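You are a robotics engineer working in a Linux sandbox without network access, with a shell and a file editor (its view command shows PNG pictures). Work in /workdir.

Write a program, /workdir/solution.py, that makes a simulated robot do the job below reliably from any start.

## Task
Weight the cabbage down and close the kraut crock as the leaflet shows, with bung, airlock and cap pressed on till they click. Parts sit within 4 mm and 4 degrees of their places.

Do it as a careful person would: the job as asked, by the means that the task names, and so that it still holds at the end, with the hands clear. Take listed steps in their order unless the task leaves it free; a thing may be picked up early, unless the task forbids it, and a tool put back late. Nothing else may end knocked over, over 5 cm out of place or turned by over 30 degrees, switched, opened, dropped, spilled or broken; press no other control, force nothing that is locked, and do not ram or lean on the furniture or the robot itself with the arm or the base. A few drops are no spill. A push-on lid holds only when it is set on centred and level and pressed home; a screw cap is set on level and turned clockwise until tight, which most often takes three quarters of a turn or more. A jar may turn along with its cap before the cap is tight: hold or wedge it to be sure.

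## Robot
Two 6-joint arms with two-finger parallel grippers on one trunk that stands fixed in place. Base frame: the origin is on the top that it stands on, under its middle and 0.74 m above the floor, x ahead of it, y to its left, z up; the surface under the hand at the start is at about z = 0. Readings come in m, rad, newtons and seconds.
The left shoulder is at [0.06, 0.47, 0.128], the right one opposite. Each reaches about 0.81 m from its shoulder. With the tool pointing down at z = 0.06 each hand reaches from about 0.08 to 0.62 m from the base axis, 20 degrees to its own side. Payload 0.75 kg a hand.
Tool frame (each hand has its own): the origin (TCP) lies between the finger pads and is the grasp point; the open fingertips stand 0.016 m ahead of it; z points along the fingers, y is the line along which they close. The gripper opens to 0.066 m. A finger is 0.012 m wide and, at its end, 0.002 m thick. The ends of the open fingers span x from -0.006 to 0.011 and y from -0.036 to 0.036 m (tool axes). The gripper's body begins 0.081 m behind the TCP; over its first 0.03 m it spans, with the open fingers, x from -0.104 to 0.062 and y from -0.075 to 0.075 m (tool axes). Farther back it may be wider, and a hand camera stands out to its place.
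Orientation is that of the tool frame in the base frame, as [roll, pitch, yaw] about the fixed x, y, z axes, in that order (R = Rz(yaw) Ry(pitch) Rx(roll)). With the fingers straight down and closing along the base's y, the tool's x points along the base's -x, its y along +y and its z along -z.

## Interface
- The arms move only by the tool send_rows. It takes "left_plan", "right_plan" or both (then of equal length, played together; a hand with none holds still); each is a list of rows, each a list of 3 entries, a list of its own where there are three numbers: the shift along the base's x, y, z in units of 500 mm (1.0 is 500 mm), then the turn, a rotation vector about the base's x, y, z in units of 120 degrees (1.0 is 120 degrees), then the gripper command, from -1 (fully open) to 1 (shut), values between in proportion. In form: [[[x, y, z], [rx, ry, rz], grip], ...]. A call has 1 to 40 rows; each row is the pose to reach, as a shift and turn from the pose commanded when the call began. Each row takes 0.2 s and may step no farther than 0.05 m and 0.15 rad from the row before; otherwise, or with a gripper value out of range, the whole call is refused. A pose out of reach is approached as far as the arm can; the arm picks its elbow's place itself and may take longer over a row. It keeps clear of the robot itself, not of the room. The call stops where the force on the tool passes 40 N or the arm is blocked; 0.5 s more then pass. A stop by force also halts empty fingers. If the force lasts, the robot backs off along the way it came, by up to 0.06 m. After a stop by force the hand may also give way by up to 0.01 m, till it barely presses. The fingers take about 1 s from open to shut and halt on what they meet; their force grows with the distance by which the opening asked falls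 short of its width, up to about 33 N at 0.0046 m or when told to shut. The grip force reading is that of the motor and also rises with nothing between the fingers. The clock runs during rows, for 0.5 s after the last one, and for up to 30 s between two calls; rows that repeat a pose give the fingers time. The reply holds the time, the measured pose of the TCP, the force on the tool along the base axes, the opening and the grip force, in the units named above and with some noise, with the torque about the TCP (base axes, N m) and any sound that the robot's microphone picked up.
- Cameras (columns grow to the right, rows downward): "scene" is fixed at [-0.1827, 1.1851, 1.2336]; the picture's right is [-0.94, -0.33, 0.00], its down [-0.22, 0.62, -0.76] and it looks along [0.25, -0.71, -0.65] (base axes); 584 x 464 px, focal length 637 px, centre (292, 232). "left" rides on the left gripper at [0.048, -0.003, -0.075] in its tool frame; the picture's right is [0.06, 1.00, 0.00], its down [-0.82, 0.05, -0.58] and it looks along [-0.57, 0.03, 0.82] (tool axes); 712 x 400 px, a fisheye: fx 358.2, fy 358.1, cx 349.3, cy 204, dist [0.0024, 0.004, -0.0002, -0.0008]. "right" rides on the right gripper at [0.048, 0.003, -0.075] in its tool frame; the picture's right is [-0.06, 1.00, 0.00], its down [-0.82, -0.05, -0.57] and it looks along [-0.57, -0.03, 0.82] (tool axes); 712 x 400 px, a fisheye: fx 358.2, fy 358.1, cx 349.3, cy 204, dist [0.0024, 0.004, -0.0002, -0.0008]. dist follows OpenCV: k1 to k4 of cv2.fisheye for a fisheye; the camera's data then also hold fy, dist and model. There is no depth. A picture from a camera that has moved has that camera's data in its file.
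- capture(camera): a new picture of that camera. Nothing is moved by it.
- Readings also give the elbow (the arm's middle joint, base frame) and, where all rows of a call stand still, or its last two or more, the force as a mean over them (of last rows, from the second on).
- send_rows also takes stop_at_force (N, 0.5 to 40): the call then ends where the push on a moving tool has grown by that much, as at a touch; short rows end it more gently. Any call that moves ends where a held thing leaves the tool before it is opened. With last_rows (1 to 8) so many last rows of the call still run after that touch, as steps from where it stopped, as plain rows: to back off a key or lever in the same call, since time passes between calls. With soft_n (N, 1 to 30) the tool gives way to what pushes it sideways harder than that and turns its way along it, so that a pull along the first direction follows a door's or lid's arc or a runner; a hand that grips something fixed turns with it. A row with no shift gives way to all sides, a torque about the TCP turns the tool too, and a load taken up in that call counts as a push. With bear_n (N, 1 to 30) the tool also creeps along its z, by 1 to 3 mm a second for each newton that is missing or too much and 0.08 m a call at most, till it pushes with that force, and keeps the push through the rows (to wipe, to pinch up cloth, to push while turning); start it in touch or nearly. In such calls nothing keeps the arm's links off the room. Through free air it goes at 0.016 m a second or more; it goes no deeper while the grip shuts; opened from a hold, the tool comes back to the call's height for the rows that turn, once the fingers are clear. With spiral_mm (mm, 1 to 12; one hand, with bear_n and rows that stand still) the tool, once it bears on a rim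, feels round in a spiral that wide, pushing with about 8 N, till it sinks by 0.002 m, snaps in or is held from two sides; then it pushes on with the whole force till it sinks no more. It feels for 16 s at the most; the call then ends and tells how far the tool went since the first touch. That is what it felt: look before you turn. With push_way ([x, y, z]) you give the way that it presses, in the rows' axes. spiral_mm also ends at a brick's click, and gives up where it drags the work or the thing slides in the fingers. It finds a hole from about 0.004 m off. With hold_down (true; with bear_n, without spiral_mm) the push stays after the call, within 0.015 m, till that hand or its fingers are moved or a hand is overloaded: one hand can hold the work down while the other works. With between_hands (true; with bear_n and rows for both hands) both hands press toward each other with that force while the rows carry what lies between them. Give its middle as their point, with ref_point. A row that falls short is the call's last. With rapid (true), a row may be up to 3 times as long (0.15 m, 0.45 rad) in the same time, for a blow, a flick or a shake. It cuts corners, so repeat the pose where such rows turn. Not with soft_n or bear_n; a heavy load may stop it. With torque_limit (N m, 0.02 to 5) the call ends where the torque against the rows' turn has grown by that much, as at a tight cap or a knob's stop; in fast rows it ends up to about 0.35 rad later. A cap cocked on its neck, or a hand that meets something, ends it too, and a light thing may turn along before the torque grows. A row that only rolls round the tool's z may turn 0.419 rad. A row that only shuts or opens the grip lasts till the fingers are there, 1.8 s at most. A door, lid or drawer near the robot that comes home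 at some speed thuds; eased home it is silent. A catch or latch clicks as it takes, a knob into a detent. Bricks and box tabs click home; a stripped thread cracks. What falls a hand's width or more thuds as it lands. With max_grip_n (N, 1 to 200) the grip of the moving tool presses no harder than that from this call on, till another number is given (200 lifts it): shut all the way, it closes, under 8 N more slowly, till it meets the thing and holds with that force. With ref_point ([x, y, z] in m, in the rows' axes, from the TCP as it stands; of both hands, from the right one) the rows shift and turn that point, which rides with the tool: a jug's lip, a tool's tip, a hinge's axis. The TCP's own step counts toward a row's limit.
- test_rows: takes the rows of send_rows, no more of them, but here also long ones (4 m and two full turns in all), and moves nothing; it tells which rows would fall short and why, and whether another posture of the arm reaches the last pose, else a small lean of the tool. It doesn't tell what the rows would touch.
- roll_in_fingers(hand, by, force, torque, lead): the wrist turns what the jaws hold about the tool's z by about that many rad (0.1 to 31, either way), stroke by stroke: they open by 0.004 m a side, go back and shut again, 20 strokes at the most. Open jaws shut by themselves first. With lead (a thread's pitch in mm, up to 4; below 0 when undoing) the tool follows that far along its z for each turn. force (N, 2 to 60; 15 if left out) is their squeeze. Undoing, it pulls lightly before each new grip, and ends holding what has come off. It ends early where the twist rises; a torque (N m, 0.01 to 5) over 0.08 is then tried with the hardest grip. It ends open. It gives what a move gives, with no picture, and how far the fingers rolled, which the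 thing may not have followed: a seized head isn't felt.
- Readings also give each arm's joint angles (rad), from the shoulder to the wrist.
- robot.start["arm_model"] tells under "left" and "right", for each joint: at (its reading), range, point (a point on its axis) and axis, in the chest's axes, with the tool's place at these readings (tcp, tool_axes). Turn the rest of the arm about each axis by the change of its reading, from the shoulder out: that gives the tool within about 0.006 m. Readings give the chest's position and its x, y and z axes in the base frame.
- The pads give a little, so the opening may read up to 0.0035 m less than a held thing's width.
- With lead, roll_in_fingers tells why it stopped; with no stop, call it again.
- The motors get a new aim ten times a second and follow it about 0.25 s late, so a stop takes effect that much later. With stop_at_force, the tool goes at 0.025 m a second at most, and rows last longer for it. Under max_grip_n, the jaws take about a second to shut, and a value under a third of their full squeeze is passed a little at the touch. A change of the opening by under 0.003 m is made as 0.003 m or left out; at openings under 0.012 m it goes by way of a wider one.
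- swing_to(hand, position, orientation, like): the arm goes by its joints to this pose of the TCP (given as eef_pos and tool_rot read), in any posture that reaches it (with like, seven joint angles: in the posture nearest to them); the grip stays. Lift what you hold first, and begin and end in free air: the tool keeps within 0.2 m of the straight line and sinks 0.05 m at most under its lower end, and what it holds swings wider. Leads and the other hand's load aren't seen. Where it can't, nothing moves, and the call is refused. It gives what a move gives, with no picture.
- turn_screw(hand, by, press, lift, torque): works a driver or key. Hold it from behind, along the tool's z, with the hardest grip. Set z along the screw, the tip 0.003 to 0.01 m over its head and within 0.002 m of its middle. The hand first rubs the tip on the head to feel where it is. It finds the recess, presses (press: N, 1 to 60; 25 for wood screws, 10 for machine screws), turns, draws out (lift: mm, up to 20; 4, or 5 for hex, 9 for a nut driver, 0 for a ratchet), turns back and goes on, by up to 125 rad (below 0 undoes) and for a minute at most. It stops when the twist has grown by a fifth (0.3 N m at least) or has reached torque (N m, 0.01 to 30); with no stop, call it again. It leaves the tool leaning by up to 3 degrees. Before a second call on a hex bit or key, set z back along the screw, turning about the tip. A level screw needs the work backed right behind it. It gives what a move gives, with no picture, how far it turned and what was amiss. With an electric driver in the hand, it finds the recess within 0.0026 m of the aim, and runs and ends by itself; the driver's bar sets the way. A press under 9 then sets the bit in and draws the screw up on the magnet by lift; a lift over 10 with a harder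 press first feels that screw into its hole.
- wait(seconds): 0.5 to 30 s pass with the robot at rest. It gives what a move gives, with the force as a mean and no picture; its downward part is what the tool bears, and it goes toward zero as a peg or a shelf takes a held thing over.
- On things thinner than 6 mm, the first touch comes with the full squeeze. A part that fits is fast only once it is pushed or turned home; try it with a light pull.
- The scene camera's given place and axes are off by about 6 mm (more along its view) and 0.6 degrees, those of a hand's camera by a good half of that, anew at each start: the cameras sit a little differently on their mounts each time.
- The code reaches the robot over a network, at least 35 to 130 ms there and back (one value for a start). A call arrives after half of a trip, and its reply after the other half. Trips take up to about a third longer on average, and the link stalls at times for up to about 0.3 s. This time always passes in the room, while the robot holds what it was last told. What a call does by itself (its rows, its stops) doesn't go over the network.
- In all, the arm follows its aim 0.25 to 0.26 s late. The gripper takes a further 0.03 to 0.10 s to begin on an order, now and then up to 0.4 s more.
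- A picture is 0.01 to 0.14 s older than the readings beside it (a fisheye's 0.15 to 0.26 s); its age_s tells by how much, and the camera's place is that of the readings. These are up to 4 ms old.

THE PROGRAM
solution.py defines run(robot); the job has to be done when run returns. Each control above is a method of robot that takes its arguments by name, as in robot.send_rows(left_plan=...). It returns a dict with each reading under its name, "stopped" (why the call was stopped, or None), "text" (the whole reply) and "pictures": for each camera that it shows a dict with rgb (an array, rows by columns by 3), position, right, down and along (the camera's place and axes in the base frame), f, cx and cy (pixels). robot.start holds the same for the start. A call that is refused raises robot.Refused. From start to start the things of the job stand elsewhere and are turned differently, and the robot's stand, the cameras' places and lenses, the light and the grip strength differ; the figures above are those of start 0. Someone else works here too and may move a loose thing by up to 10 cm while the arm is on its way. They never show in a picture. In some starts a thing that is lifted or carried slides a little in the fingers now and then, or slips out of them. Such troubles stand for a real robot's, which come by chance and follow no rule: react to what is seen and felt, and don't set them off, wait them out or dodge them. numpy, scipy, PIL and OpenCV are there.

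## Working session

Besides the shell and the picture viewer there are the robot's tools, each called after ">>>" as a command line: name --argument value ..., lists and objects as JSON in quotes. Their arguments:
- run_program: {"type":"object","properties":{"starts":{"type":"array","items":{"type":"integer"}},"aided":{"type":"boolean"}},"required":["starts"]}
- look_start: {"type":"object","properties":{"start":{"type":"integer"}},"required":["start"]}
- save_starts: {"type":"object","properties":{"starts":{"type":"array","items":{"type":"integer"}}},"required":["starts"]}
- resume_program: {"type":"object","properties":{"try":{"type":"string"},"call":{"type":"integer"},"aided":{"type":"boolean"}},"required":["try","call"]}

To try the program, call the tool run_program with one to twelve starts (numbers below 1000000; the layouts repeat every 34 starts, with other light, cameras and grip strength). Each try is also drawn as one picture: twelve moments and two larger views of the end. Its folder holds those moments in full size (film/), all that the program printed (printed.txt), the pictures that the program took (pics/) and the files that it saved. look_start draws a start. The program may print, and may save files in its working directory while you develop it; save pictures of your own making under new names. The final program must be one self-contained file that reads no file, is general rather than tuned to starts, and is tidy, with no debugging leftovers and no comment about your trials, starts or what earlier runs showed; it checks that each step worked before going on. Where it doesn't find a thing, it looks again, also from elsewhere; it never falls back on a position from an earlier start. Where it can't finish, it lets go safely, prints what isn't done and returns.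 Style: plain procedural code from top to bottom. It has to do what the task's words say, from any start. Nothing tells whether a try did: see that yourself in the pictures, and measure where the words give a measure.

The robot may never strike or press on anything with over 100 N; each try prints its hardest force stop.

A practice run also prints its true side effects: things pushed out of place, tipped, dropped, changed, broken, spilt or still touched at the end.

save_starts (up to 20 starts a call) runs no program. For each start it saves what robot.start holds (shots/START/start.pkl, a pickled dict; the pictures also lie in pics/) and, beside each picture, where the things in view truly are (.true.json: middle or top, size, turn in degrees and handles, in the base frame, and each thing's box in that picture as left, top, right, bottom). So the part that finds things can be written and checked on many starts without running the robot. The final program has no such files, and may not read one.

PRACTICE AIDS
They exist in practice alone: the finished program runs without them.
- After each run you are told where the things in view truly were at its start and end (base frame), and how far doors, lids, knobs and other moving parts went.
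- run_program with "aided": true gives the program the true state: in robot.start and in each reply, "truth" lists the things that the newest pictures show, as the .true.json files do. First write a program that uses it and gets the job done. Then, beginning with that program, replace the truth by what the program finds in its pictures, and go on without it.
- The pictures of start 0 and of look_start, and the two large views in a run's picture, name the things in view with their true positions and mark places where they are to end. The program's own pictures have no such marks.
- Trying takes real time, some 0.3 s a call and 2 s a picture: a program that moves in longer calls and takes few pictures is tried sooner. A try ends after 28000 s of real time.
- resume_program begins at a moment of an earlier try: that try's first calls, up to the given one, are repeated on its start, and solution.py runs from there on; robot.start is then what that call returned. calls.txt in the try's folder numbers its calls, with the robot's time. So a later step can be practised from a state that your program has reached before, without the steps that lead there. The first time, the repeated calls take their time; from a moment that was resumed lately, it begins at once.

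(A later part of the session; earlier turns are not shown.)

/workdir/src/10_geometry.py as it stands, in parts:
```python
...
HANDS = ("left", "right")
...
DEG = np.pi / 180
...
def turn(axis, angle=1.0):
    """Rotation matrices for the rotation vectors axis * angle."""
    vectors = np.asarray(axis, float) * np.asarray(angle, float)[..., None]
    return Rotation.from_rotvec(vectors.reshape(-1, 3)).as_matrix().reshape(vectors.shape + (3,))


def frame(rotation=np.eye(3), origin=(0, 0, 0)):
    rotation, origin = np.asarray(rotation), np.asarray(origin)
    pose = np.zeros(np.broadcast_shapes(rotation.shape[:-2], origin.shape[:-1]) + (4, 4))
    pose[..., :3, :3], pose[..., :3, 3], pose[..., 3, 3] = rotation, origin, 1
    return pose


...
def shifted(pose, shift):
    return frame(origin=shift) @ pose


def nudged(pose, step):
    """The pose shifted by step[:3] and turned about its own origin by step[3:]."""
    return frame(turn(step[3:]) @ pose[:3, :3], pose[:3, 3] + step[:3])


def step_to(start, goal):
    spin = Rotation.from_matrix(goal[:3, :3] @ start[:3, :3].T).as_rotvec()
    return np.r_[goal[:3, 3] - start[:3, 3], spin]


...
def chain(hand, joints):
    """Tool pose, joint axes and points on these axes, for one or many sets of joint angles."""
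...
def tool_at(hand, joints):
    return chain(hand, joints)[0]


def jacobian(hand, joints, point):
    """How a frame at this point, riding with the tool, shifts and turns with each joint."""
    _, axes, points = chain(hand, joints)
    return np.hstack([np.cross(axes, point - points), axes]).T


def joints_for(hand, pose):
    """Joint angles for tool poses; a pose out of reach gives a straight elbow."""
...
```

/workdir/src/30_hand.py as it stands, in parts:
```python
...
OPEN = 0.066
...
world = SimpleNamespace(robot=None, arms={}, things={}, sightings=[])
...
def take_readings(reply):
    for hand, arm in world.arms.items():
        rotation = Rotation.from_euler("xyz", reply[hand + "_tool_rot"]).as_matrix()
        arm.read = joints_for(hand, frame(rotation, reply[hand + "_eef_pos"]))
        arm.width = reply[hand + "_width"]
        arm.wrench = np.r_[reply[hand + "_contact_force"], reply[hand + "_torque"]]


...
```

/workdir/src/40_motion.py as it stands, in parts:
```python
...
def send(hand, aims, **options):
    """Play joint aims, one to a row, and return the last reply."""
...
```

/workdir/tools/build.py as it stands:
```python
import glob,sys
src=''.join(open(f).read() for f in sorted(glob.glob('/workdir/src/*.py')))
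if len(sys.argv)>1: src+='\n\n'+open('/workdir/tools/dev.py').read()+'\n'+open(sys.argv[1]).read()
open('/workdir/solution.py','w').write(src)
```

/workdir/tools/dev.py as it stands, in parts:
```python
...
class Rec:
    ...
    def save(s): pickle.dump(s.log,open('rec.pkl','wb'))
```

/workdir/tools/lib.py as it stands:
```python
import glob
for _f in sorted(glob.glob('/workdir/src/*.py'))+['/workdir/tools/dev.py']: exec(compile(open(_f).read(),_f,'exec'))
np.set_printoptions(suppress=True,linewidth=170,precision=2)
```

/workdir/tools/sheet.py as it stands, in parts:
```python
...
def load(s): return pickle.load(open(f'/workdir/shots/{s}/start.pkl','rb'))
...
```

View /workdir/view/m.jpg

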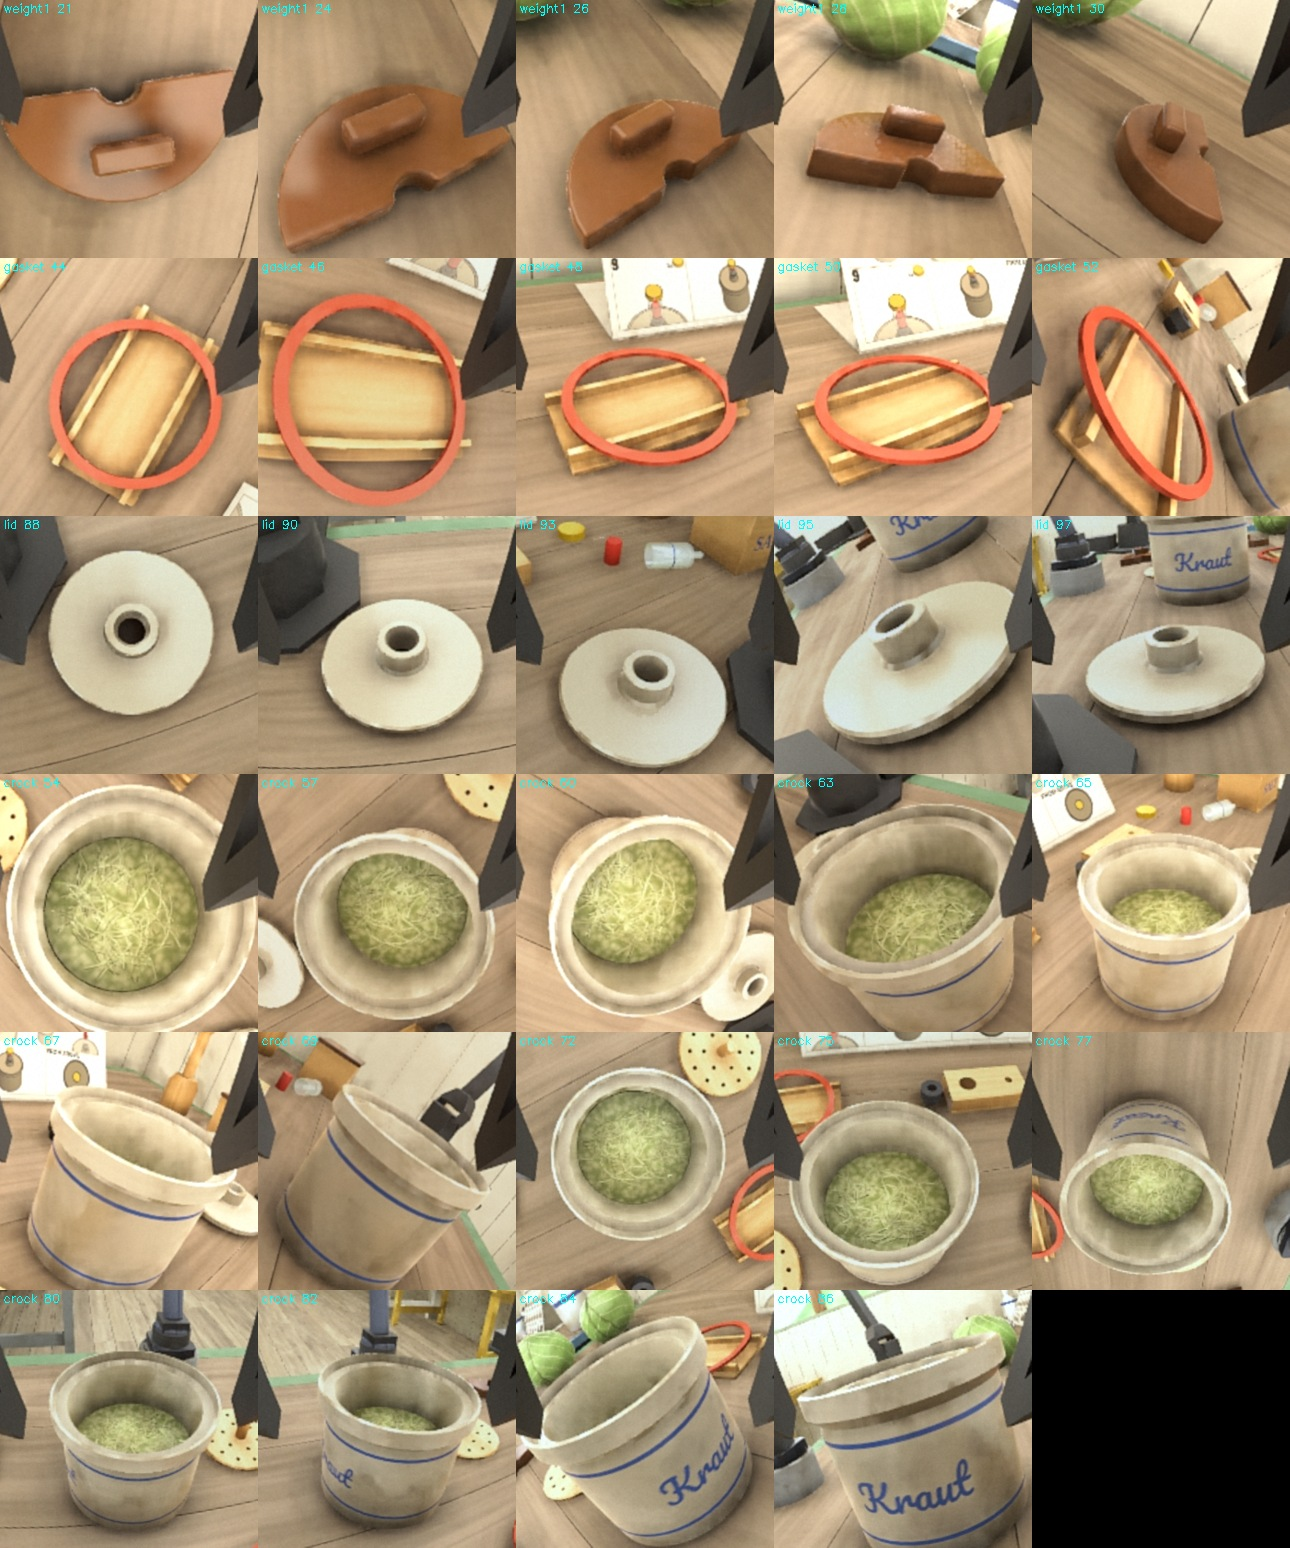

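```bash
cd /workdir; cat > tools/sag.py <<'E'
exec(open('/workdir/tools/lib.py').read())
import sys
import matplotlib; matplotlib.use('Agg'); import matplotlib.pyplot as plt
E
python -c "import matplotlib" 2>&1; cat > tools/sag.py <<'E'
exec(open('/workdir/tools/lib.py').read())
import sys
def rd(r,h): return joints_for(h,frame(Rotation.from_euler('xyz',r[h+'_tool_rot']).as_matrix(),r[h+'_eef_pos']))
for f in sys.argv[1:]:
  L=pickle.load(open(f,'rb'))
  for h in HANDS:
    rows=[];prev=rd(L[0][2],h)
    for n,kw,r,st in L[1:]:
        if n!='send_rows' or h+'_plan' not in kw: continue
        if 'reach' in r['text']: break
        q=rd(r,h);aim=st[h][0];T=tool_at(h,q);J=jacobian(h,q,T[:3,3]);tau=J.T@np.r_[r[h+'_contact_force'],r[h+'_torque']]
        rows.append(np.r_[aim-q,tau,q,q-prev,T[:3,3]]);prev=q
    A=np.array(rows);print(f,h,len(A))
    if h=='right' and '18' in f:
        for a in A[:22]: print((a[:6]*1000).round(1),a[6:12].round(2),a[18:24].round(1))
    for j in range(6):
        c=np.polyfit(A[:,j],A[:,6+j],1);print('  j',j,'K',c.round(2),'res',np.std(A[:,6+j]-np.polyval(c,A[:,j])).round(3),'tau sd',A[:,6+j].std().round(3),'err range',(np.percentile(A[:,j],[0,25,50,75,100])*1000).round(1))
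E
python tools/sag.py runs/008_start18/rec.pkl runs/008_start29/rec.pkl; python - <<'E'
import pickle
L=pickle.load(open('/workdir/runs/008_start29/rec.pkl','rb'))
print(L[1][2]['text']); print([k for k in L[1][2]])
print(L[0][2]['arm_model']['right'])
E
```

```text
Traceback (most recent call last):
  File "<string>", line 1, in <module>
    import matplotlib
ModuleNotFoundError: No module named 'matplotlib'
runs/008_start18/rec.pkl left 38
  j 0 K [-15.84  -0.36] res 0.838 tau sd 0.844 err range [-13.9  -3.4   0.9   4.6  11.7]
  j 1 K [-17.72   0.22] res 0.718 tau sd 0.754 err range [-41.2 -18.5  -5.5   2.4  11.6]
  j 2 K [-135.93   -0.36] res 2.465 tau sd 2.874 err range [-32.1  -8.2  -4.2   3.   19.3]
  j 3 K [-1.36  0.13] res 0.318 tau sd 0.318 err range [-20.8  -7.9  -2.    9.   44.4]
  j 4 K [20.69  0.08] res 1.862 tau sd 1.88 err range [-31.1 -16.4  -4.1   4.5  15.7]
  j 5 K [0.45 0.01] res 0.037 tau sd 0.038 err range [-51.8  -3.4   1.4   7.5  19.3]
runs/008_start18/rec.pkl right 44
[  0.8   4.4 -10.3  -0.2   5.4  -4.2] [ 0.04  0.88  3.17 -0.03  1.09  0.01] [-0.   0.  -0.1  0.   0.   0. ]
[ 4.2  0.3 -3.   0.3  7.1 -3.1] [-0.06  0.09  2.38 -0.08  0.89  0.03] [ 0.2  0.  -0.  -0.   0.1 -0. ]
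[  7.2  -7.6   8.5 -18.4 -12.4   6. ] [-1.62  0.52  3.09  0.37  2.   -0.01] [ 1.3  0.5 -0.4 -0.6 -0.1 -1.4]
[-10.9 -25.8  11.4  14.9 -11.1   0.1] [ 0.12 -0.58 -3.86 -0.16 -2.4   0.02] [-0.1 -0.1  0.1  0.5 -0.1  2.7]
[ -8.7 -26.6  13.   14.5 -12.7   1.3] [ 0.28 -0.25 -3.8   0.07 -2.58 -0.  ] [-0.  -0.   0.   0.  -0.   0.1]
[-12.7  -7.4  15.   26.7  -2.2 -28.2] [-0.98  0.06 -2.33  0.72 -0.95 -0.01] [-1.1 -0.7  1.   1.1 -0.4  0.1]
[  5.1   3.5 -18.2 -11.3   7.6 -12.4] [ 1.2   0.08  2.67 -0.37  1.84 -0.01] [ 0.3  0.7 -1.  -0.4  0.4 -2.4]
[  3.6 -33.   41.2 -17.8 -33.8 -20.9] [ 0.66  0.98  2.51 -0.22  2.33  0.03] [ 0.2  0.5 -0.6 -0.2  0.3 -1.4]
[  0.1 -38.4  16.   -2.6 -20.8  -9.1] [-1.62  0.52 -3.4   0.33 -2.66  0.06] [-0.3 -0.3  0.7  0.2 -0.3 -0.1]
[-2.2  0.7  0.3  1.5 -1.1 -7.9] [-1.07 -0.37 -3.01  0.55 -1.3   0.05] [ 0.2 -0.9  1.2  0.2 -0.8  1.8]
[  5.2   3.8 -18.1  -4.1  -3.3  -1.2] [ 1.38 -0.1   2.09 -0.77  0.92 -0.04] [-0.4  0.6 -0.2  0.2  0.4 -1.3]
[ 14.5  -5.3  12.7 -17.4  -6.   16.5] [ 0.08 -0.34 -2.48 -0.59 -1.66  0.02] [ 0.9 -0.6 -0.  -1.3  0.2  0.2]
[  2.4  -7.3   0.7  -0.3 -17.5  -4.8] [ 0.37  0.68  2.93 -0.13  1.09 -0.01] [-0.8  0.5 -0.3  0.5  0.1 -1.1]
[-4.8 -9.   2.9  4.4  1.9 -1.7] [-0.08 -0.41 -2.45 -0.03 -1.58 -0.04] [ 0.8 -0.   0.  -0.2  0.   3.6]
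[ -5.5 -14.8   9.2   5.  -13.1  -0.3] [-0.12 -0.19 -1.57 -0.21 -1.18 -0.05] [ 0.3  0.   0.  -0.1  0.   1.3]
[  7.5   0.4   5.6  -1.3 -15.5  -1.1] [ 0.08 -0.47 -0.89  0.33  0.56 -0.01] [-1.8  0.1  0.5  0.6 -0.2 -4.1]
[  1.2  -1.8   9.4   3.5 -24.2  -7.3] [ 0.18 -0.13 -0.17  0.03  0.79 -0.  ] [-0.5 -0.2  0.1 -0.   0.1 -0.6]
[ -1.3   7.9 -17.1  12.7  -1.9  -6.1] [ 0.69  0.63  3.28 -0.52  2.14 -0.06] [ 0.9  0.5 -0.6  0.  -0.3  3.7]
[ -2.1  -1.5  -2.7  16.8 -20.2 -16.2] [ 0.73  0.12  2.75 -0.25  2.12 -0.01] [ 0.3  0.2 -0.2  0.  -0.1  1.1]
[ -1.9 -11.2   4.5   5.1 -18.2  -4.2] [-0.11  1.35  4.14  0.16  2.77 -0.04] [ 0.3  0.4 -0.6 -0.5  0.6  0. ]
[  2.  -20.  -22.2  -3.    8.8  -8.6] [ 0.12  2.4   1.46 -0.29 -0.28  0.03] [-0.2 -0.   0.   0.3  0.  -2.9]
[  1.2  -1.9   0.7 -10.1 -15.7  -2.9] [-0.25 -2.16 -1.5   0.35  0.18 -0.01] [-0.1  0.   0.1  0.1 -0.1 -1.3]
  j 0 K [20.35  0.01] res 0.785 tau sd 0.793 err range [-12.7  -4.3   0.2   2.8  14.5]
  j 1 K [-14.88   0.1 ] res 0.703 tau sd 0.719 err range [-38.4 -11.   -4.    0.4   7.9]
  j 2 K [-97.38   0.08] res 2.535 tau sd 2.774 err range [-22.2  -8.2  -1.2   4.8  41.2]
  j 3 K [2.77 0.03] res 0.37 tau sd 0.37 err range [-18.4  -5.6  -1.    4.5  26.7]
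  j 4 K [-25.31  -0.07] res 1.681 tau sd 1.7 err range [-33.8 -15.5  -8.4   0.    8.8]
  j 5 K [-0.54 -0.  ] res 0.038 tau sd 0.038 err range [-28.2  -6.7  -2.3   1.9  16.5]
runs/008_start29/rec.pkl left 19
  j 0 K [-3.2  -0.16] res 0.55 tau sd 0.552 err range [-23.1 -12.1   1.8  10.1  26.5]
  j 1 K [ 1.85 -0.07] res 0.564 tau sd 0.564 err range [-21.1  -1.6   9.5  18.9  39.7]
  j 2 K [-61.91   0.03] res 2.17 tau sd 2.495 err range [-21.7  -1.8  11.6  24.8  46.3]
  j 3 K [1.39 0.15] res 0.226 tau sd 0.227 err range [-27.9 -11.3  -6.8   6.4  23.3]
  j 4 K [18.21  0.24] res 1.171 tau sd 1.226 err range [-72.  -43.2 -29.5 -17.2  -1.3]
  j 5 K [-0.9  -0.01] res 0.032 tau sd 0.036 err range [-27.5  -4.1   4.   12.4  33.8]
runs/008_start29/rec.pkl right 48
  j 0 K [16.46 -0.15] res 0.722 tau sd 0.732 err range [-12.5  -4.4   0.8   5.5  21.1]
  j 1 K [-2.05  0.12] res 0.683 tau sd 0.684 err range [-45.2 -16.9  -2.8   9.1  21.5]
  j 2 K [-62.34   0.24] res 2.477 tau sd 2.706 err range [-28.3  -4.5   3.7  12.6  67.2]
  j 3 K [6.42 0.05] res 0.267 tau sd 0.278 err range [-28.5 -12.4   0.6   6.6  27.8]
  j 4 K [20.55  0.12] res 1.704 tau sd 1.735 err range [-49.8 -27.2 -10.5  -0.3  13.5]
  j 5 K [ 0.13 -0.01] res 0.037 tau sd 0.037 err range [-28.8  -4.6   2.4  11.9  31.9]
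time: 2.8
left_eef_pos: [0.2087, 0.2559, 0.3627]
left_tool_rot: [-3.121, 0.085, 2.18]
left_contact_force: [4.1, -6.3, 6.4]
left_torque: [0.1, -0.03, 0.08]
left_width: 0.066
left_grasp_force: 0.1
left_joint angles: [0.946, -0.284, 0.0, 1.412, 0.023, 1.93, -0.009]
left_elbow: [0.0439, 0.4919, 0.4331]
right_eef_pos: [0.2447, -0.1536, 0.2514]
right_tool_rot: [-3.129, -0.007, -3.136]
right_contact_force: [0.8, -0.9, -0.1]
right_torque: [0.08, 0.01, -0.01]
right_width: 0.066
right_grasp_force: 0.0
right_joint angles: [1.042, 0.035, 0.0, 1.45, 0.0, 1.67, 1.037]
right_elbow: [0.0949, -0.4092, 0.426]
left joints allow a turn about the tool's z of: [2.967, -2.967]
chest position: [0.0002, 0.0001, 0.128]
chest axes: [[1.0, 0.0, 0.0], [0.0, 1.0, 0.0], [0.0, 0.0, 1.0]]
['stopped', 'text', 'time', 'left_eef_pos', 'left_tool_rot', 'left_contact_force', 'left_torque', 'left_width', 'left_grasp_force', 'left_joint angles', 'left_elbow', 'right_eef_pos', 'right_tool_rot', 'right_contact_force', 'right_torque', 'right_width', 'right_grasp_force', 'right_joint angles', 'right_elbow', "left joints allow a turn about the tool's z of", 'chest position', 'chest axes', 'truth', 'pictures']
{'at': [1.04266, 0.03578, 0.0, 1.45072, 0.0014, 1.66958, 1.03673], 'range': [[-3.05433, 3.05433], [-1.81514, 1.22173], [0.0, 0.0], [0.03491, 3.10669], [-3.05433, 3.05433], [-1.8326, 2.19911], [-3.05433, 3.05433]], 'point': [[0.06, -0.47, -0.048], [0.06, -0.47, 0.0], [0.06, -0.47, 0.0], [0.0954, -0.4093, 0.2977], [0.1958, -0.2372, 0.3146], [0.246, -0.1511, 0.323], [0.2452, -0.1524, 0.2182]], 'axis': [[0.0, 0.0, 1.0], [-0.8637, 0.504, 0.0], [0.0, 0.0, 0.0], [-0.8637, 0.504, 0.0], [0.5022, 0.8607, 0.0842], [-0.8638, 0.5039, 0.0014], [-0.0085, -0.0117, -0.9999]], 'slides': [False, False, False, False, False, False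, False], 'tcp': [0.2444, -0.1535, 0.1233], 'tool_axes': [[-1.0, -0.0052, 0.0077], [-0.0053, 0.9999, -0.0117], [-0.0077, -0.0117, -0.9999]]}
```

```bash
cd /workdir; cat > tools/sag.py <<'E'
exec(open('/workdir/tools/lib.py').read())
import sys
from scipy.optimize import least_squares
def rd(r,h): return joints_for(h,frame(Rotation.from_euler('xyz',r[h+'_tool_rot']).as_matrix(),r[h+'_eef_pos']))
def grav(h,q):
    T,ax,pt=chain(h,q);P=[pt[2],pt[3],pt[3]+0.1*T[:3,2],pt[3]+0.1*T[:3,2]-0.1*T[:3,0]]
    G=np.array([np.cross(ax,p-pt)[:,2] for p in P]);G[0,2:]=0;G[1,3:]=0;G[3]-=G[2];return G
for f in sys.argv[1:]:
  L=pickle.load(open(f,'rb'))
  for h in HANDS:
    rows=[];prev=rd(L[0][2],h);pa=prev
    for i,(n,kw,r,st) in enumerate(L[1:],1):
        if n!='send_rows' or h+'_plan' not in kw: continue
        if 'reach' in r['text']: break
        q=rd(r,h);aim=st[h][0];pl=kw[h+'_plan'];T0=tool_at(h,pa)
        Q=np.array([joints_for(h,nudged(T0,np.r_[np.array(a)*.5,np.array(b)*120*DEG])) for a,b,_ in pl]);pa=aim
        if len(pl)>3 and pl[-1]==pl[-2]:
            s=np.zeros(6)
            for j in range(6):
                d=Q[-1,j]-Q[:,j];k=np.nonzero(abs(d)>0.03)[0]
                if len(k): s[j]=np.sign(d[k[-1]])
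            rows.append((q,aim,s,grav(h,q),np.array(r[h+'_contact_force'])))
    q,aim,s,G,F=map(np.array,zip(*rows));TA=tool_at(h,aim)
    def err(x): return joints_for(h,frame(TA[:,:3,:3]@turn(x[3:]),TA[:,:3,3]+x[:3]))-q
    def res(x,pr=False):
        e=err(x);o=[]
        for j in range(6):
            m=s[:,j]!=0;A=np.c_[s[:,j],G[:,:,j]][m];c=np.linalg.lstsq(A,e[m,j],rcond=1e-6)[0];o.append(e[m,j]-A@c)
            if pr: print('  j',j,'dead',(c[0]*1e3).round(1),'grav',(c[1:]*1e3).round(1),'res',(o[-1].std()*1e3).round(2))
        return np.concatenate(o)
    o=least_squares(res,np.zeros(6),x_scale=1e-3);T0=tool_at(h,rd(L[0][2],h))
    print(f,h,len(q),(o.x*1e3).round(1),'cmd0',((T0[:3,3]+o.x[:3])*1e3).round(1),Rotation.from_matrix(T0[:3,:3]@turn(o.x[3:])).as_euler('xyz').round(4).tolist());res(o.x,True)
    pickle.dump((q,err(o.x),s,G,F),open(f'/tmp/sag_{f[-10:-8]}_{h}.pkl','wb'))
E
python tools/sag.py runs/008_start18/rec.pkl runs/008_start29/rec.pkl
```

```text
runs/008_start18/rec.pkl left 28 [ -0.5   0.2   3.    0.1 -12.6  -0.7] cmd0 [300.3 469.5 328. ] [-3.1399, 0.0006, 3.1367]
  j 0 dead 2.8 grav [0. 0. 0. 0.] res 1.87
  j 1 dead 10.5 grav [12.7  2.4 30.6  9.3] res 3.16
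  j 2 dead 7.4 grav [ 0.  14.5 10.8 -2.5] res 2.66
  j 3 dead 1.9 grav [ 0.   0.  88.4  9.4] res 2.12
  j 4 dead 2.9 grav [ -0.    0.   33.6 -12.4] res 3.31
  j 5 dead 2.3 grav [ 0.   0.   0.  44.6] res 2.85
runs/008_start18/rec.pkl right 35 [ -0.3   0.2   3.6  -0.6 -12.3   1.2] cmd0 [ 300.2 -469.5  323.6] [-3.1406, 0.0003, 3.1409]
  j 0 dead 2.8 grav [0. 0. 0. 0.] res 2.3
  j 1 dead 9.6 grav [  1.3  63.7 -31.9   3.4] res 5.25
  j 2 dead 7.0 grav [-0.  35.1 -7.   9.8] res 4.55
  j 3 dead 2.4 grav [-0.   0.  81.8 -4.9] res 2.12
  j 4 dead 3.5 grav [ -0.    0.   65.1 -14.6] res 2.66
  j 5 dead 3.1 grav [ 0.   0.  -0.   3.7] res 3.55
runs/008_start29/rec.pkl left 14 [ -1.6   1.3  10.   18.5 -14.7   0.4] cmd0 [347.9  52.5 259.6] [-3.1366, 0.0057, 3.1356]
  j 0 dead 1.7 grav [0. 0. 0. 0.] res 2.98
  j 1 dead 11.1 grav [ 55.2 -30.1  59.   21.7] res 4.66
  j 2 dead 8.9 grav [ 0.  11.5 12.7 -0.1] res 2.56
  j 3 dead 2.6 grav [ 0.   0.  75.3 24. ] res 1.88
  j 4 dead 4.8 grav [ 0.   0.  42.1 20.4] res 1.93
  j 5 dead 1.9 grav [  0.    0.    0.  -64.2] res 3.61
runs/008_start29/rec.pkl right 34 [ -0.3  -0.3   5.3 -16.8  -7.5   0.8] cmd0 [ 244.3 -153.7  256.7] [3.1374, 0.0006, -3.1368]
  j 0 dead 3.6 grav [0. 0. 0. 0.] res 2.62
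  j 1 dead 8.3 grav [  3.6 -36.   67.2  -5.4] res 4.55
  j 2 dead 7.5 grav [ 0.  11.5  9.9 -9.8] res 4.51
  j 3 dead 2.0 grav [  0.    0.  109.6 -12.5] res 2.0
  j 4 dead 3.9 grav [-0.   0.  28.  16.9] res 3.69
  j 5 dead 2.3 grav [ 0.  0.  0. 32.] res 4.16
```

```bash
cd /workdir; cat > exp/stair.py <<'E'
def run(robot):
    robot=world.robot=Rec(robot)
    for h in HANDS: world.arms[h]=SimpleNamespace(offsets=np.zeros(6),opening=OPEN)
    take_readings(robot.start)
    for a in world.arms.values(): a.aim=a.read.copy()
    try:
        h='right';arm=world.arms[h]
        def swing(T):
            r=robot.swing_to(hand=h,position=T[:3,3].tolist(),orientation=Rotation.from_matrix(T[:3,:3]).as_euler('xyz').tolist());take_readings(r);arm.aim=joints_for(h,T);return r
        for k,T in enumerate([frame(turn(Z,1.1)@turn(Y,np.pi-0.5),(0.25,-0.05,0.3)),frame(turn(Z,0.3)@turn(Y,np.pi)@turn(Z,1.0),(0.35,-0.38,0.18))]):
            r=swing(T)
            if k==0: print(r['text'])
            a0=arm.aim.copy()
            for s in list(range(0,12))+list(range(12,-12,-1))+list(range(-12,1)):
                r=send(h,[a0+s*0.0025]*2)
            for s in (1,-1,1,-1):
                r=send(h,[a0+s*0.06]*2+list(a0+s*0.06*np.linspace(1,0,8)[:,None])+[a0]*2)
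            r=robot.wait(seconds=3)
        arm.opening=0
        T=tool_at(h,arm.aim)
        send(h,[joints_for(h,shifted(T,-Z*d)) for d in np.linspace(0,0.13,12)])
        T=tool_at(h,arm.aim)
        for d in np.arange(0.01,0.11,0.003):
            r=send(h,[joints_for(h,shifted(T,-Z*d))]*3)
            if r['stopped']: print(r['text']);break
        send(h,[joints_for(h,shifted(tool_at(h,arm.aim),Z*d)) for d in np.linspace(0,0.1,8)])
    finally: robot.save()
E
python tools/build.py exp/stair.py
```

```text
(no output)
```

>>> run_program --starts '[6]' --aided true

```text
start 6: the program crashed; ended at 53 s after 51 calls; force stops 0; side effects: none; picture: runs/009_start6/film.png
truly, at the start (base frame, m): kraut crock middle [0.277, 0.041, 0.066], turned -87.0 degrees; wooden follower middle [0.229, 0.218, 0.022], turned -87.0 degrees; half weight middle [0.325, 0.37, 0.017], turned -47.0 degrees; half weight middle [0.543, 0.406, 0.017], turned 101.0 degrees; rubber gasket middle [0.42, 0.205, 0.018], turned -90.0 degrees; crock lid middle [0.2, -0.165, 0.019], turned 155.0 degrees; red float middle [0.161, -0.363, 0.017], turned -1.0 degrees; rubber bung middle [0.242, -0.299, 0.014], turned 163.0 degrees; airlock middle [0.4, -0.014, 0.018], turned -135.0 degrees; airlock cap middle [0.461, -0.306, 0.007], turned 53.0 degrees; drying block middle [0.411, -0.117, 0.015], turned -87.0 degrees; ring rest middle [0.42, 0.205, 0.008], turned -90.0 degrees; leaflet middle [0.638, 0.076, 0.133], turned -91.0 degrees
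truly, at the end (base frame, m): kraut crock middle [0.277, 0.041, 0.066], turned -87.0 degrees; wooden follower middle [0.229, 0.218, 0.022], turned -87.0 degrees; half weight middle [0.325, 0.37, 0.017], turned -47.0 degrees; half weight middle [0.543, 0.406, 0.017], turned 101.0 degrees; rubber gasket middle [0.42, 0.205, 0.018], turned -90.0 degrees; crock lid middle [0.2, -0.165, 0.019], turned 155.0 degrees; rubber bung middle [0.242, -0.299, 0.014], turned 163.0 degrees; airlock middle [0.4, -0.014, 0.018], turned -135.0 degrees; airlock cap middle [0.461, -0.306, 0.007], turned 53.0 degrees; ring rest middle [0.42, 0.205, 0.008], turned -90.0 degrees; drying block middle [0.411, -0.117, 0.015], turned -87.0 degrees; leaflet middle [0.638, 0.076, 0.133], turned -91.0 degrees
time: 1.8
left_eef_pos: [0.3014, 0.1846, 0.2502]
left_tool_rot: [3.131, -0.009, 3.138]
left_contact_force: [2.0, -1.3, 2.5]
left_torque: [0.16, 0.2, 0.06]
left_width: 0.0659
left_grasp_force: 0.0
left_joint angles: [0.869, 0.061, 0.0, 1.422, 0.0, 1.672, 0.864]
left_elbow: [0.11, 0.411, 0.424]
right_eef_pos: [0.2521, -0.0476, 0.2868]
right_tool_rot: [3.141, 0.47, -2.047]
right_contact_force: [4.9, 11.8, 5.7]
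right_torque: [-0.29, 0.04, 0.01]
right_width: 0.0659
right_grasp_force: 0.2
right_joint angles: [1.155, 0.058, 0.0, 1.377, -0.03, 1.239, 0.063]
right_elbow: [0.0913, -0.4001, 0.4242]
chest position: [0.0001, -0.0001, 0.128]
chest axes: [[1.0, 0.0, 0.0], [0.0, 1.0, 0.0], [0.0, 0.0, 1.0]]
Traceback (most recent call last):
  File "solution.py", line 444, in run
    r=send(h,[a0+s*0.06]*2+list(a0+s*0.06*np.linspace(1,0,8)[:,None])+[a0]*2)
  File "solution.py", line 332, in send
    reply = world.robot.send_rows(**{hand + "_plan": rows}, **options)
  File "solution.py", line 424, in f
    r=getattr(s.r,n)(**kw);s.log.append((n,kw,r,{h:(a.aim.copy(),a.offsets.copy()) for h,a in world.arms.items()}));return r
Refused: row 1 steps farther than a row can; nothing moved
```

```bash
cd /workdir; python - <<'E'
exec(open('/workdir/tools/lib.py').read())
def rd(r,h): return joints_for(h,frame(Rotation.from_euler('xyz',r[h+'_tool_rot']).as_matrix(),r[h+'_eef_pos']))
L=pickle.load(open('runs/009_start6/rec.pkl','rb'));h='right';a0=L[2][3][h][0]
for n,kw,r,st in L[2:]:
    q=rd(r,h);print(((st[h][0]-a0)[0]*1e3).round(1),((q-a0)*1e3).round(1),((st[h][0]-q)*1e3).round(1),r[h+'_contact_force'],r['time'])
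E
```

```text
0.0 [-2.4 22.7  8.1  0.8 -0.8  3.3] [  2.4 -22.7  -8.1  -0.8   0.8  -3.3] [4.3, 12.6, 5.6] 2.8
2.5 [ 0.4 22.8 10.5  0.9  0.7  1.3] [  2.1 -20.3  -8.    1.6   1.8   1.2] [4.4, 10.3, 5.2] 3.9
5.0 [ 0.8 23.8  9.1  6.6  5.8  1.7] [  4.2 -18.8  -4.1  -1.6  -0.8   3.3] [1.4, 4.5, 0.7] 4.9
7.5 [ 6.4 22.4 15.8  5.   5.6 10. ] [  1.1 -14.9  -8.3   2.5   1.9  -2.5] [1.3, 0.9, -0.9] 5.9
10.0 [11.9 22.4 15.4  3.5  6.  15.5] [ -1.9 -12.4  -5.4   6.5   4.   -5.5] [2.8, 6.0, 4.1] 7.1
12.5 [12.1 22.6 18.1  9.2  8.6 15.7] [  0.4 -10.1  -5.6   3.3   3.9  -3.2] [1.6, 3.5, 3.3] 8.1
15.0 [12.3 22.3 23.7 16.  11.9 12.1] [ 2.7 -7.3 -8.7 -1.   3.1  2.9] [-1.4, -1.9, -1.5] 9.2
17.5 [16.9 22.7 23.3 16.1 12.9 16.3] [ 0.6 -5.2 -5.8  1.4  4.6  1.2] [1.7, 3.4, 4.0] 10.2
20.0 [17.3 23.9 23.9 20.8 17.7 17.2] [ 2.7 -3.9 -3.9 -0.8  2.3  2.8] [-0.9, -1.7, 1.9] 11.2
22.5 [20.  25.  25.1 20.  19.4 20. ] [ 2.5 -2.5 -2.6  2.5  3.1  2.5] [0.8, 0.9, 2.7] 12.2
25.0 [21.3 30.  30.2 24.6 23.8 23. ] [ 3.7 -5.  -5.2  0.4  1.2  2. ] [-1.8, -5.8, -2.6] 13.3
27.5 [24.9 34.4 30.5 26.8 29.9 27. ] [ 2.6 -6.9 -3.   0.7 -2.4  0.5] [-0.5, -5.1, -0.9] 14.3
30.0 [27.5 33.7 38.5 27.9 27.4 30.1] [ 2.5 -3.7 -8.5  2.1  2.6 -0.1] [2.3, 2.9, 5.4] 15.3
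27.5 [27.3 34.6 37.1 28.2 29.8 29.9] [ 0.2 -7.1 -9.6 -0.7 -2.3 -2.4] [-3.3, -6.4, -2.7] 16.4
25.0 [25.5 34.3 37.  26.6 28.4 28.7] [ -0.5  -9.3 -12.   -1.6  -3.4  -3.7] [-1.0, 1.5, 1.7] 17.4
22.5 [24.7 34.7 30.3 20.4 30.3 26.9] [ -2.2 -12.2  -7.8   2.1  -7.8  -4.4] [-0.9, -2.5, -2.2] 18.4
20.0 [22.2 34.6 29.7 21.  26.  24.2] [ -2.2 -14.6  -9.7  -1.   -6.   -4.2] [0.0, 2.8, 0.3] 19.5
17.5 [20.8 33.8 30.2 15.8 24.9 20.9] [ -3.3 -16.3 -12.7   1.7  -7.4  -3.4] [-1.3, -3.0, -4.7] 20.5
15.0 [15.7 33.9 29.6 17.4 18.3 15.5] [ -0.7 -18.9 -14.6  -2.4  -3.3  -0.5] [-1.2, -0.5, -4.3] 21.5
12.5 [14.7 33.7 25.1 13.  18.4 14. ] [ -2.2 -21.2 -12.6  -0.5  -5.9  -1.5] [-0.7, 0.9, -3.2] 22.6
10.0 [ 9.6 32.5 26.2 14.7 16.4  9.7] [  0.4 -22.5 -16.2  -4.7  -6.4   0.3] [-0.2, 1.0, -3.5] 23.6
7.5 [ 9.8 32.8 22.5  9.5 11.1  9.5] [ -2.3 -25.3 -15.   -2.   -3.6  -2. ] [1.3, 2.4, -2.7] 24.6
5.0 [ 7.1 31.  19.7  6.7  7.   4.1] [ -2.1 -26.  -14.7  -1.7  -2.    0.9] [1.7, 4.4, -1.8] 25.7
2.5 [ 4.5 30.6 13.8  3.8  8.4  1.7] [ -2.  -28.1 -11.3  -1.3  -5.9   0.8] [1.8, 3.4, -2.7] 26.7
0.0 [ 0.3 26.8 12.   7.4  5.9 -3.4] [ -0.3 -26.8 -12.   -7.4  -5.9   3.4] [1.9, 5.0, -1.0] 27.7
-2.5 [-0.9 21.3 13.7 -2.9 -0.8 -0.3] [ -1.6 -23.8 -16.2   0.4  -1.7  -2.2] [1.6, 3.7, -3.5] 28.8
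-5.0 [-4.6 21.6  5.5 -1.4  2.  -6.1] [ -0.4 -26.6 -10.5  -3.6  -7.    1.1] [0.3, 2.3, -2.9] 29.8
-7.5 [-4.6 17.6  5.8 -6.7 -3.1 -5.3] [ -2.9 -25.1 -13.3  -0.8  -4.4  -2.2] [2.5, 5.5, 0.2] 30.8
-10.0 [ -9.   18.2  -3.1  -8.1  -1.8 -10.7] [ -1.  -28.2  -6.9  -1.9  -8.2   0.7] [2.3, 6.0, 0.4] 31.9
-12.5 [ -9.2  10.5  -1.8 -12.5 -11.2 -12. ] [ -3.3 -23.  -10.7   0.   -1.3  -0.5] [1.9, 5.8, -0.2] 32.9
-15.0 [-12.9  10.5  -5.5 -12.8  -9.6 -15.3] [ -2.1 -25.5  -9.5  -2.2  -5.4   0.3] [0.2, 0.6, -6.1] 33.9
-17.5 [-14.3   9.4  -8.8 -14.4 -10.2 -19.5] [ -3.2 -26.9  -8.7  -3.1  -7.3   2. ] [0.1, 0.3, -5.0] 35.0
-20.0 [-16.6   4.5 -11.5 -21.2 -17.4 -19. ] [ -3.4 -24.5  -8.5   1.2  -2.6  -1. ] [0.6, 1.5, -3.6] 36.2
-22.5 [-20.4   3.9 -12.4 -19.2 -18.2 -24.7] [ -2.1 -26.4 -10.1  -3.3  -4.3   2.2] [2.5, 6.8, 0.0] 37.2
-25.0 [-21.2   4.8 -18.2 -22.6 -17.2 -25.2] [ -3.8 -29.8  -6.8  -2.4  -7.8   0.2] [0.0, 1.5, -6.1] 38.2
-27.5 [-22.1  -2.7 -16.8 -30.5 -24.9 -22.1] [ -5.4 -24.8 -10.7   3.   -2.6  -5.4] [3.8, 8.5, 3.0] 39.3
-30.0 [-25.1  -3.2 -19.1 -30.4 -23.3 -27.4] [ -4.9 -26.8 -10.9   0.4  -6.7  -2.6] [0.0, 2.1, -4.0] 40.3
-27.5 [-25.1  -4.6 -18.4 -30.5 -26.7 -27.1] [ -2.4 -22.9  -9.1   3.   -0.8  -0.4] [2.6, 7.2, 1.9] 41.3
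-25.0 [-24.8  -4.5 -19.1 -21.7 -26.2 -27.5] [ -0.2 -20.5  -5.9  -3.3   1.2   2.5] [2.4, 6.4, 0.9] 42.4
-22.5 [-24.5  -3.8 -21.1 -22.1 -18.9 -26.5] [  2.  -18.7  -1.4  -0.4  -3.6   4. ] [3.7, 4.8, 3.6] 43.4
-20.0 [-23.5  -4.4 -14.4 -16.8 -20.  -24.9] [  3.5 -15.6  -5.6  -3.2  -0.    4.9] [2.7, 3.9, 1.4] 44.4
-17.5 [-18.3  -5.6  -8.8 -17.5 -23.1 -20. ] [  0.8 -11.9  -8.7   0.    5.6   2.5] [2.2, 3.6, 3.1] 45.5
-15.0 [-17.   -4.4 -10.1 -15.9 -17.1 -19.6] [  2.  -10.6  -4.9   0.9   2.1   4.6] [0.5, -1.0, -1.2] 46.5
-12.5 [-15.7  -4.8  -9.6 -10.6 -14.3 -17.8] [ 3.2 -7.7 -2.9 -1.9  1.8  5.3] [0.5, -0.4, 0.8] 47.5
-10.0 [-13.   -3.   -8.5  -8.4  -6.2 -12.8] [ 3.  -7.  -1.5 -1.6 -3.8  2.8] [-0.3, -1.9, 1.3] 48.6
-7.5 [ -7.7  -3.7   0.1 -10.8  -6.9  -7.2] [ 0.2 -3.8 -7.6  3.3 -0.6 -0.3] [-1.9, -4.9, -2.8] 49.6
-5.0 [-7.4 -3.3  0.6 -6.6 -5.  -6.6] [ 2.4 -1.7 -5.6  1.6  0.   1.6] [0.7, 1.1, 3.5] 50.6
-2.5 [-2.3  0.5  1.4 -8.8 -2.5 -1.3] [-0.2 -3.  -3.9  6.3 -0.  -1.2] [0.2, -2.0, 0.8] 51.6
0.0 [-2.3  5.3  1.7  0.9  1.  -1.8] [ 2.3 -5.3 -1.7 -0.9 -1.   1.8] [-1.2, -2.3, -0.8] 52.7
```

```bash
cd /workdir; python - <<'E'
exec(open('/workdir/tools/lib.py').read())
L=pickle.load(open('runs/009_start6/rec.pkl','rb'));h='right';a0=L[2][3][h][0]
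def TT(r,h): return frame(Rotation.from_euler('xyz',r[h+'_tool_rot']).as_matrix(),r[h+'_eef_pos'])
for n,kw,r,st in L[2:26]:
    print(r['left_eef_pos'],r['left_tool_rot'],r['left_contact_force'],(step_to(tool_at(h,st[h][0]),TT(r,h))*1e3).round(1),((np.array(r['right_joint angles'])[[0,1,3,4,5,6]]-joints_for(h,TT(r,h)))*1e3).round(1))
E
```

```text
[0.3013, 0.1846, 0.2501] [3.131, -0.009, 3.138] [2.6, -1.7, 1.6] [  2.    2.2 -13.6 -26.5  14.1  -5.1] [-0.6  2.1 -1.4 -1.4  2.8 -0.8]
[0.3013, 0.1846, 0.2501] [3.131, -0.009, 3.138] [1.5, -2.1, 1.4] [  2.2   1.8 -12.3 -25.2   8.6  -1.3] [ 0.6  0.  -0.7  0.6  1.3 -0.9]
[0.3013, 0.1846, 0.2501] [3.131, -0.009, 3.138] [1.2, -1.5, 2.5] [  2.4   1.5 -10.3 -21.8   9.5  -1. ] [ 0.2 -0.9  0.6 -1.1  0.2  0.8]
[0.3013, 0.1846, 0.25] [3.131, -0.009, 3.138] [2.3, -2.6, 0.7] [  1.5   1.1  -9.9 -20.    7.1  -3.6] [-0.4  0.4 -0.   0.4  1.4 -0.5]
[0.3013, 0.1846, 0.25] [3.131, -0.009, 3.138] [1.8, -1.7, 1.5] [  1.1   1.7  -7.4 -14.2   1.6  -3.7] [-0.9  0.4  0.3 -0.   1.  -1. ]
[0.3013, 0.1846, 0.25] [3.131, -0.009, 3.138] [2.0, -1.0, 1.5] [  1.3   1.1  -6.5 -11.6   2.9  -3.6] [-1.1  0.2 -1.4  1.2  0.4 -1.3]
[0.3013, 0.1846, 0.25] [3.131, -0.009, 3.138] [1.0, -2.1, 2.1] [  1.2   0.   -6.4 -12.1   4.8   0. ] [-1.3  0.5 -0.9 -0.6  1.1  0.3]
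[0.3013, 0.1846, 0.2499] [3.131, -0.009, 3.138] [0.7, -1.0, 0.9] [ 0.8  0.5 -4.2 -6.6  0.7  0.4] [ 1.1  0.1 -0.5 -2.7  1.1  2.1]
[0.3013, 0.1846, 0.2499] [3.131, -0.009, 3.138] [0.3, -1.0, 1.3] [ 1.2  0.  -3.1 -5.2  1.8 -0. ] [ 0.7  0.9 -0.2 -0.4  0.3  1.2]
[0.3013, 0.1846, 0.2499] [3.131, -0.009, 3.138] [1.0, -0.4, 0.2] [ 1.7 -0.1 -1.9 -3.2 -2.5 -0.5] [ 0.  -0.1  0.6  0.4  0.6 -0.6]
[0.3013, 0.1846, 0.2499] [3.131, -0.009, 3.138] [1.0, -1.6, 1.1] [ 1.7 -0.5 -4.2 -8.8  2.4 -1.9] [ 0.7 -0.1  0.5 -0.2  1.1  0.4]
[0.3013, 0.1846, 0.2499] [3.131, -0.009, 3.138] [0.3, -1.5, -0.2] [  1.3  -0.4  -4.5 -11.7   3.8  -2.2] [ 0.1  0.5  0.2  0.6  0.1 -0.5]
[0.3013, 0.1846, 0.2499] [3.131, -0.009, 3.138] [1.0, -0.2, 1.3] [ 1.3 -0.9 -4.7 -9.6  1.7 -2.8] [-0.5  1.2 -2.8 -0.5  2.6  0.3]
[0.3013, 0.1846, 0.2499] [3.131, -0.009, 3.138] [0.5, -2.2, 0.2] [ -0.3  -0.8  -7.1 -17.    8.7  -2.4] [-0.3  0.2  0.6 -0.8  0.2  0.5]
[0.3013, 0.1846, 0.2499] [3.131, -0.009, 3.138] [0.8, -0.3, 1.0] [ -0.9  -0.8  -9.1 -21.7  12.2  -2.7] [-0.5  0.5 -1.3  0.8 -0.4 -2.3]
[0.3013, 0.1846, 0.2499] [3.131, -0.009, 3.138] [1.1, -0.4, 0.1] [ -0.9  -0.5  -9.2 -25.9  10.3  -2.1] [-0.7  0.1  0.4  2.  -0.4 -1.5]
[0.3013, 0.1846, 0.2499] [3.131, -0.009, 3.138] [0.2, -1.3, 0.9] [ -1.2   0.1 -10.9 -27.   14.1  -1.6] [-0.2  0.2  1.   1.4  1.  -2.8]
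[0.3013, 0.1846, 0.2499] [3.131, -0.009, 3.138] [1.3, -0.9, 0.0] [ -1.4  -0.3 -12.9 -33.7  13.6  -0. ] [-0.8  1.1 -1.5  1.7  2.1 -1.4]
[0.3013, 0.1846, 0.2499] [3.131, -0.009, 3.138] [0.7, -0.5, 0.3] [ -0.6   0.4 -14.5 -33.   16.6   0.5] [ 1.3  0.9 -0.9  0.1  1.6  1. ]
[0.3013, 0.1846, 0.2499] [3.131, -0.009, 3.138] [1.1, -1.5, 0.6] [ -0.9   0.8 -15.1 -36.1  16.5   0.8] [ 0.3 -0.8  0.6 -0.6  1.6  0.4]
[0.3013, 0.1846, 0.2499] [3.131, -0.009, 3.138] [0.9, -0.1, 0.3] [ -0.6   0.3 -17.1 -39.8  21.8   0.4] [ 0.4  0.4 -2.5 -1.2  1.5 -0.2]
[0.3013, 0.1846, 0.2499] [3.131, -0.009, 3.138] [1.6, -1.1, 0.7] [ -0.9   1.7 -17.8 -39.3  19.9   0.7] [ 0.2  0.   0.2  0.9  1.9 -2.1]
[0.3013, 0.1846, 0.2499] [3.131, -0.009, 3.138] [-0.3, 0.1, -0.7] [ -0.5   2.1 -17.8 -38.7  18.1   3. ] [ 0.9  0.9 -0.9 -1.2  1.9  0.3]
[0.3013, 0.1846, 0.2499] [3.131, -0.009, 3.138] [0.6, -0.6, 0.4] [ -0.3   2.2 -17.9 -41.3  18.9   2.8] [-0.5 -0.8 -0.1  1.6  0.6 -3.2]
```

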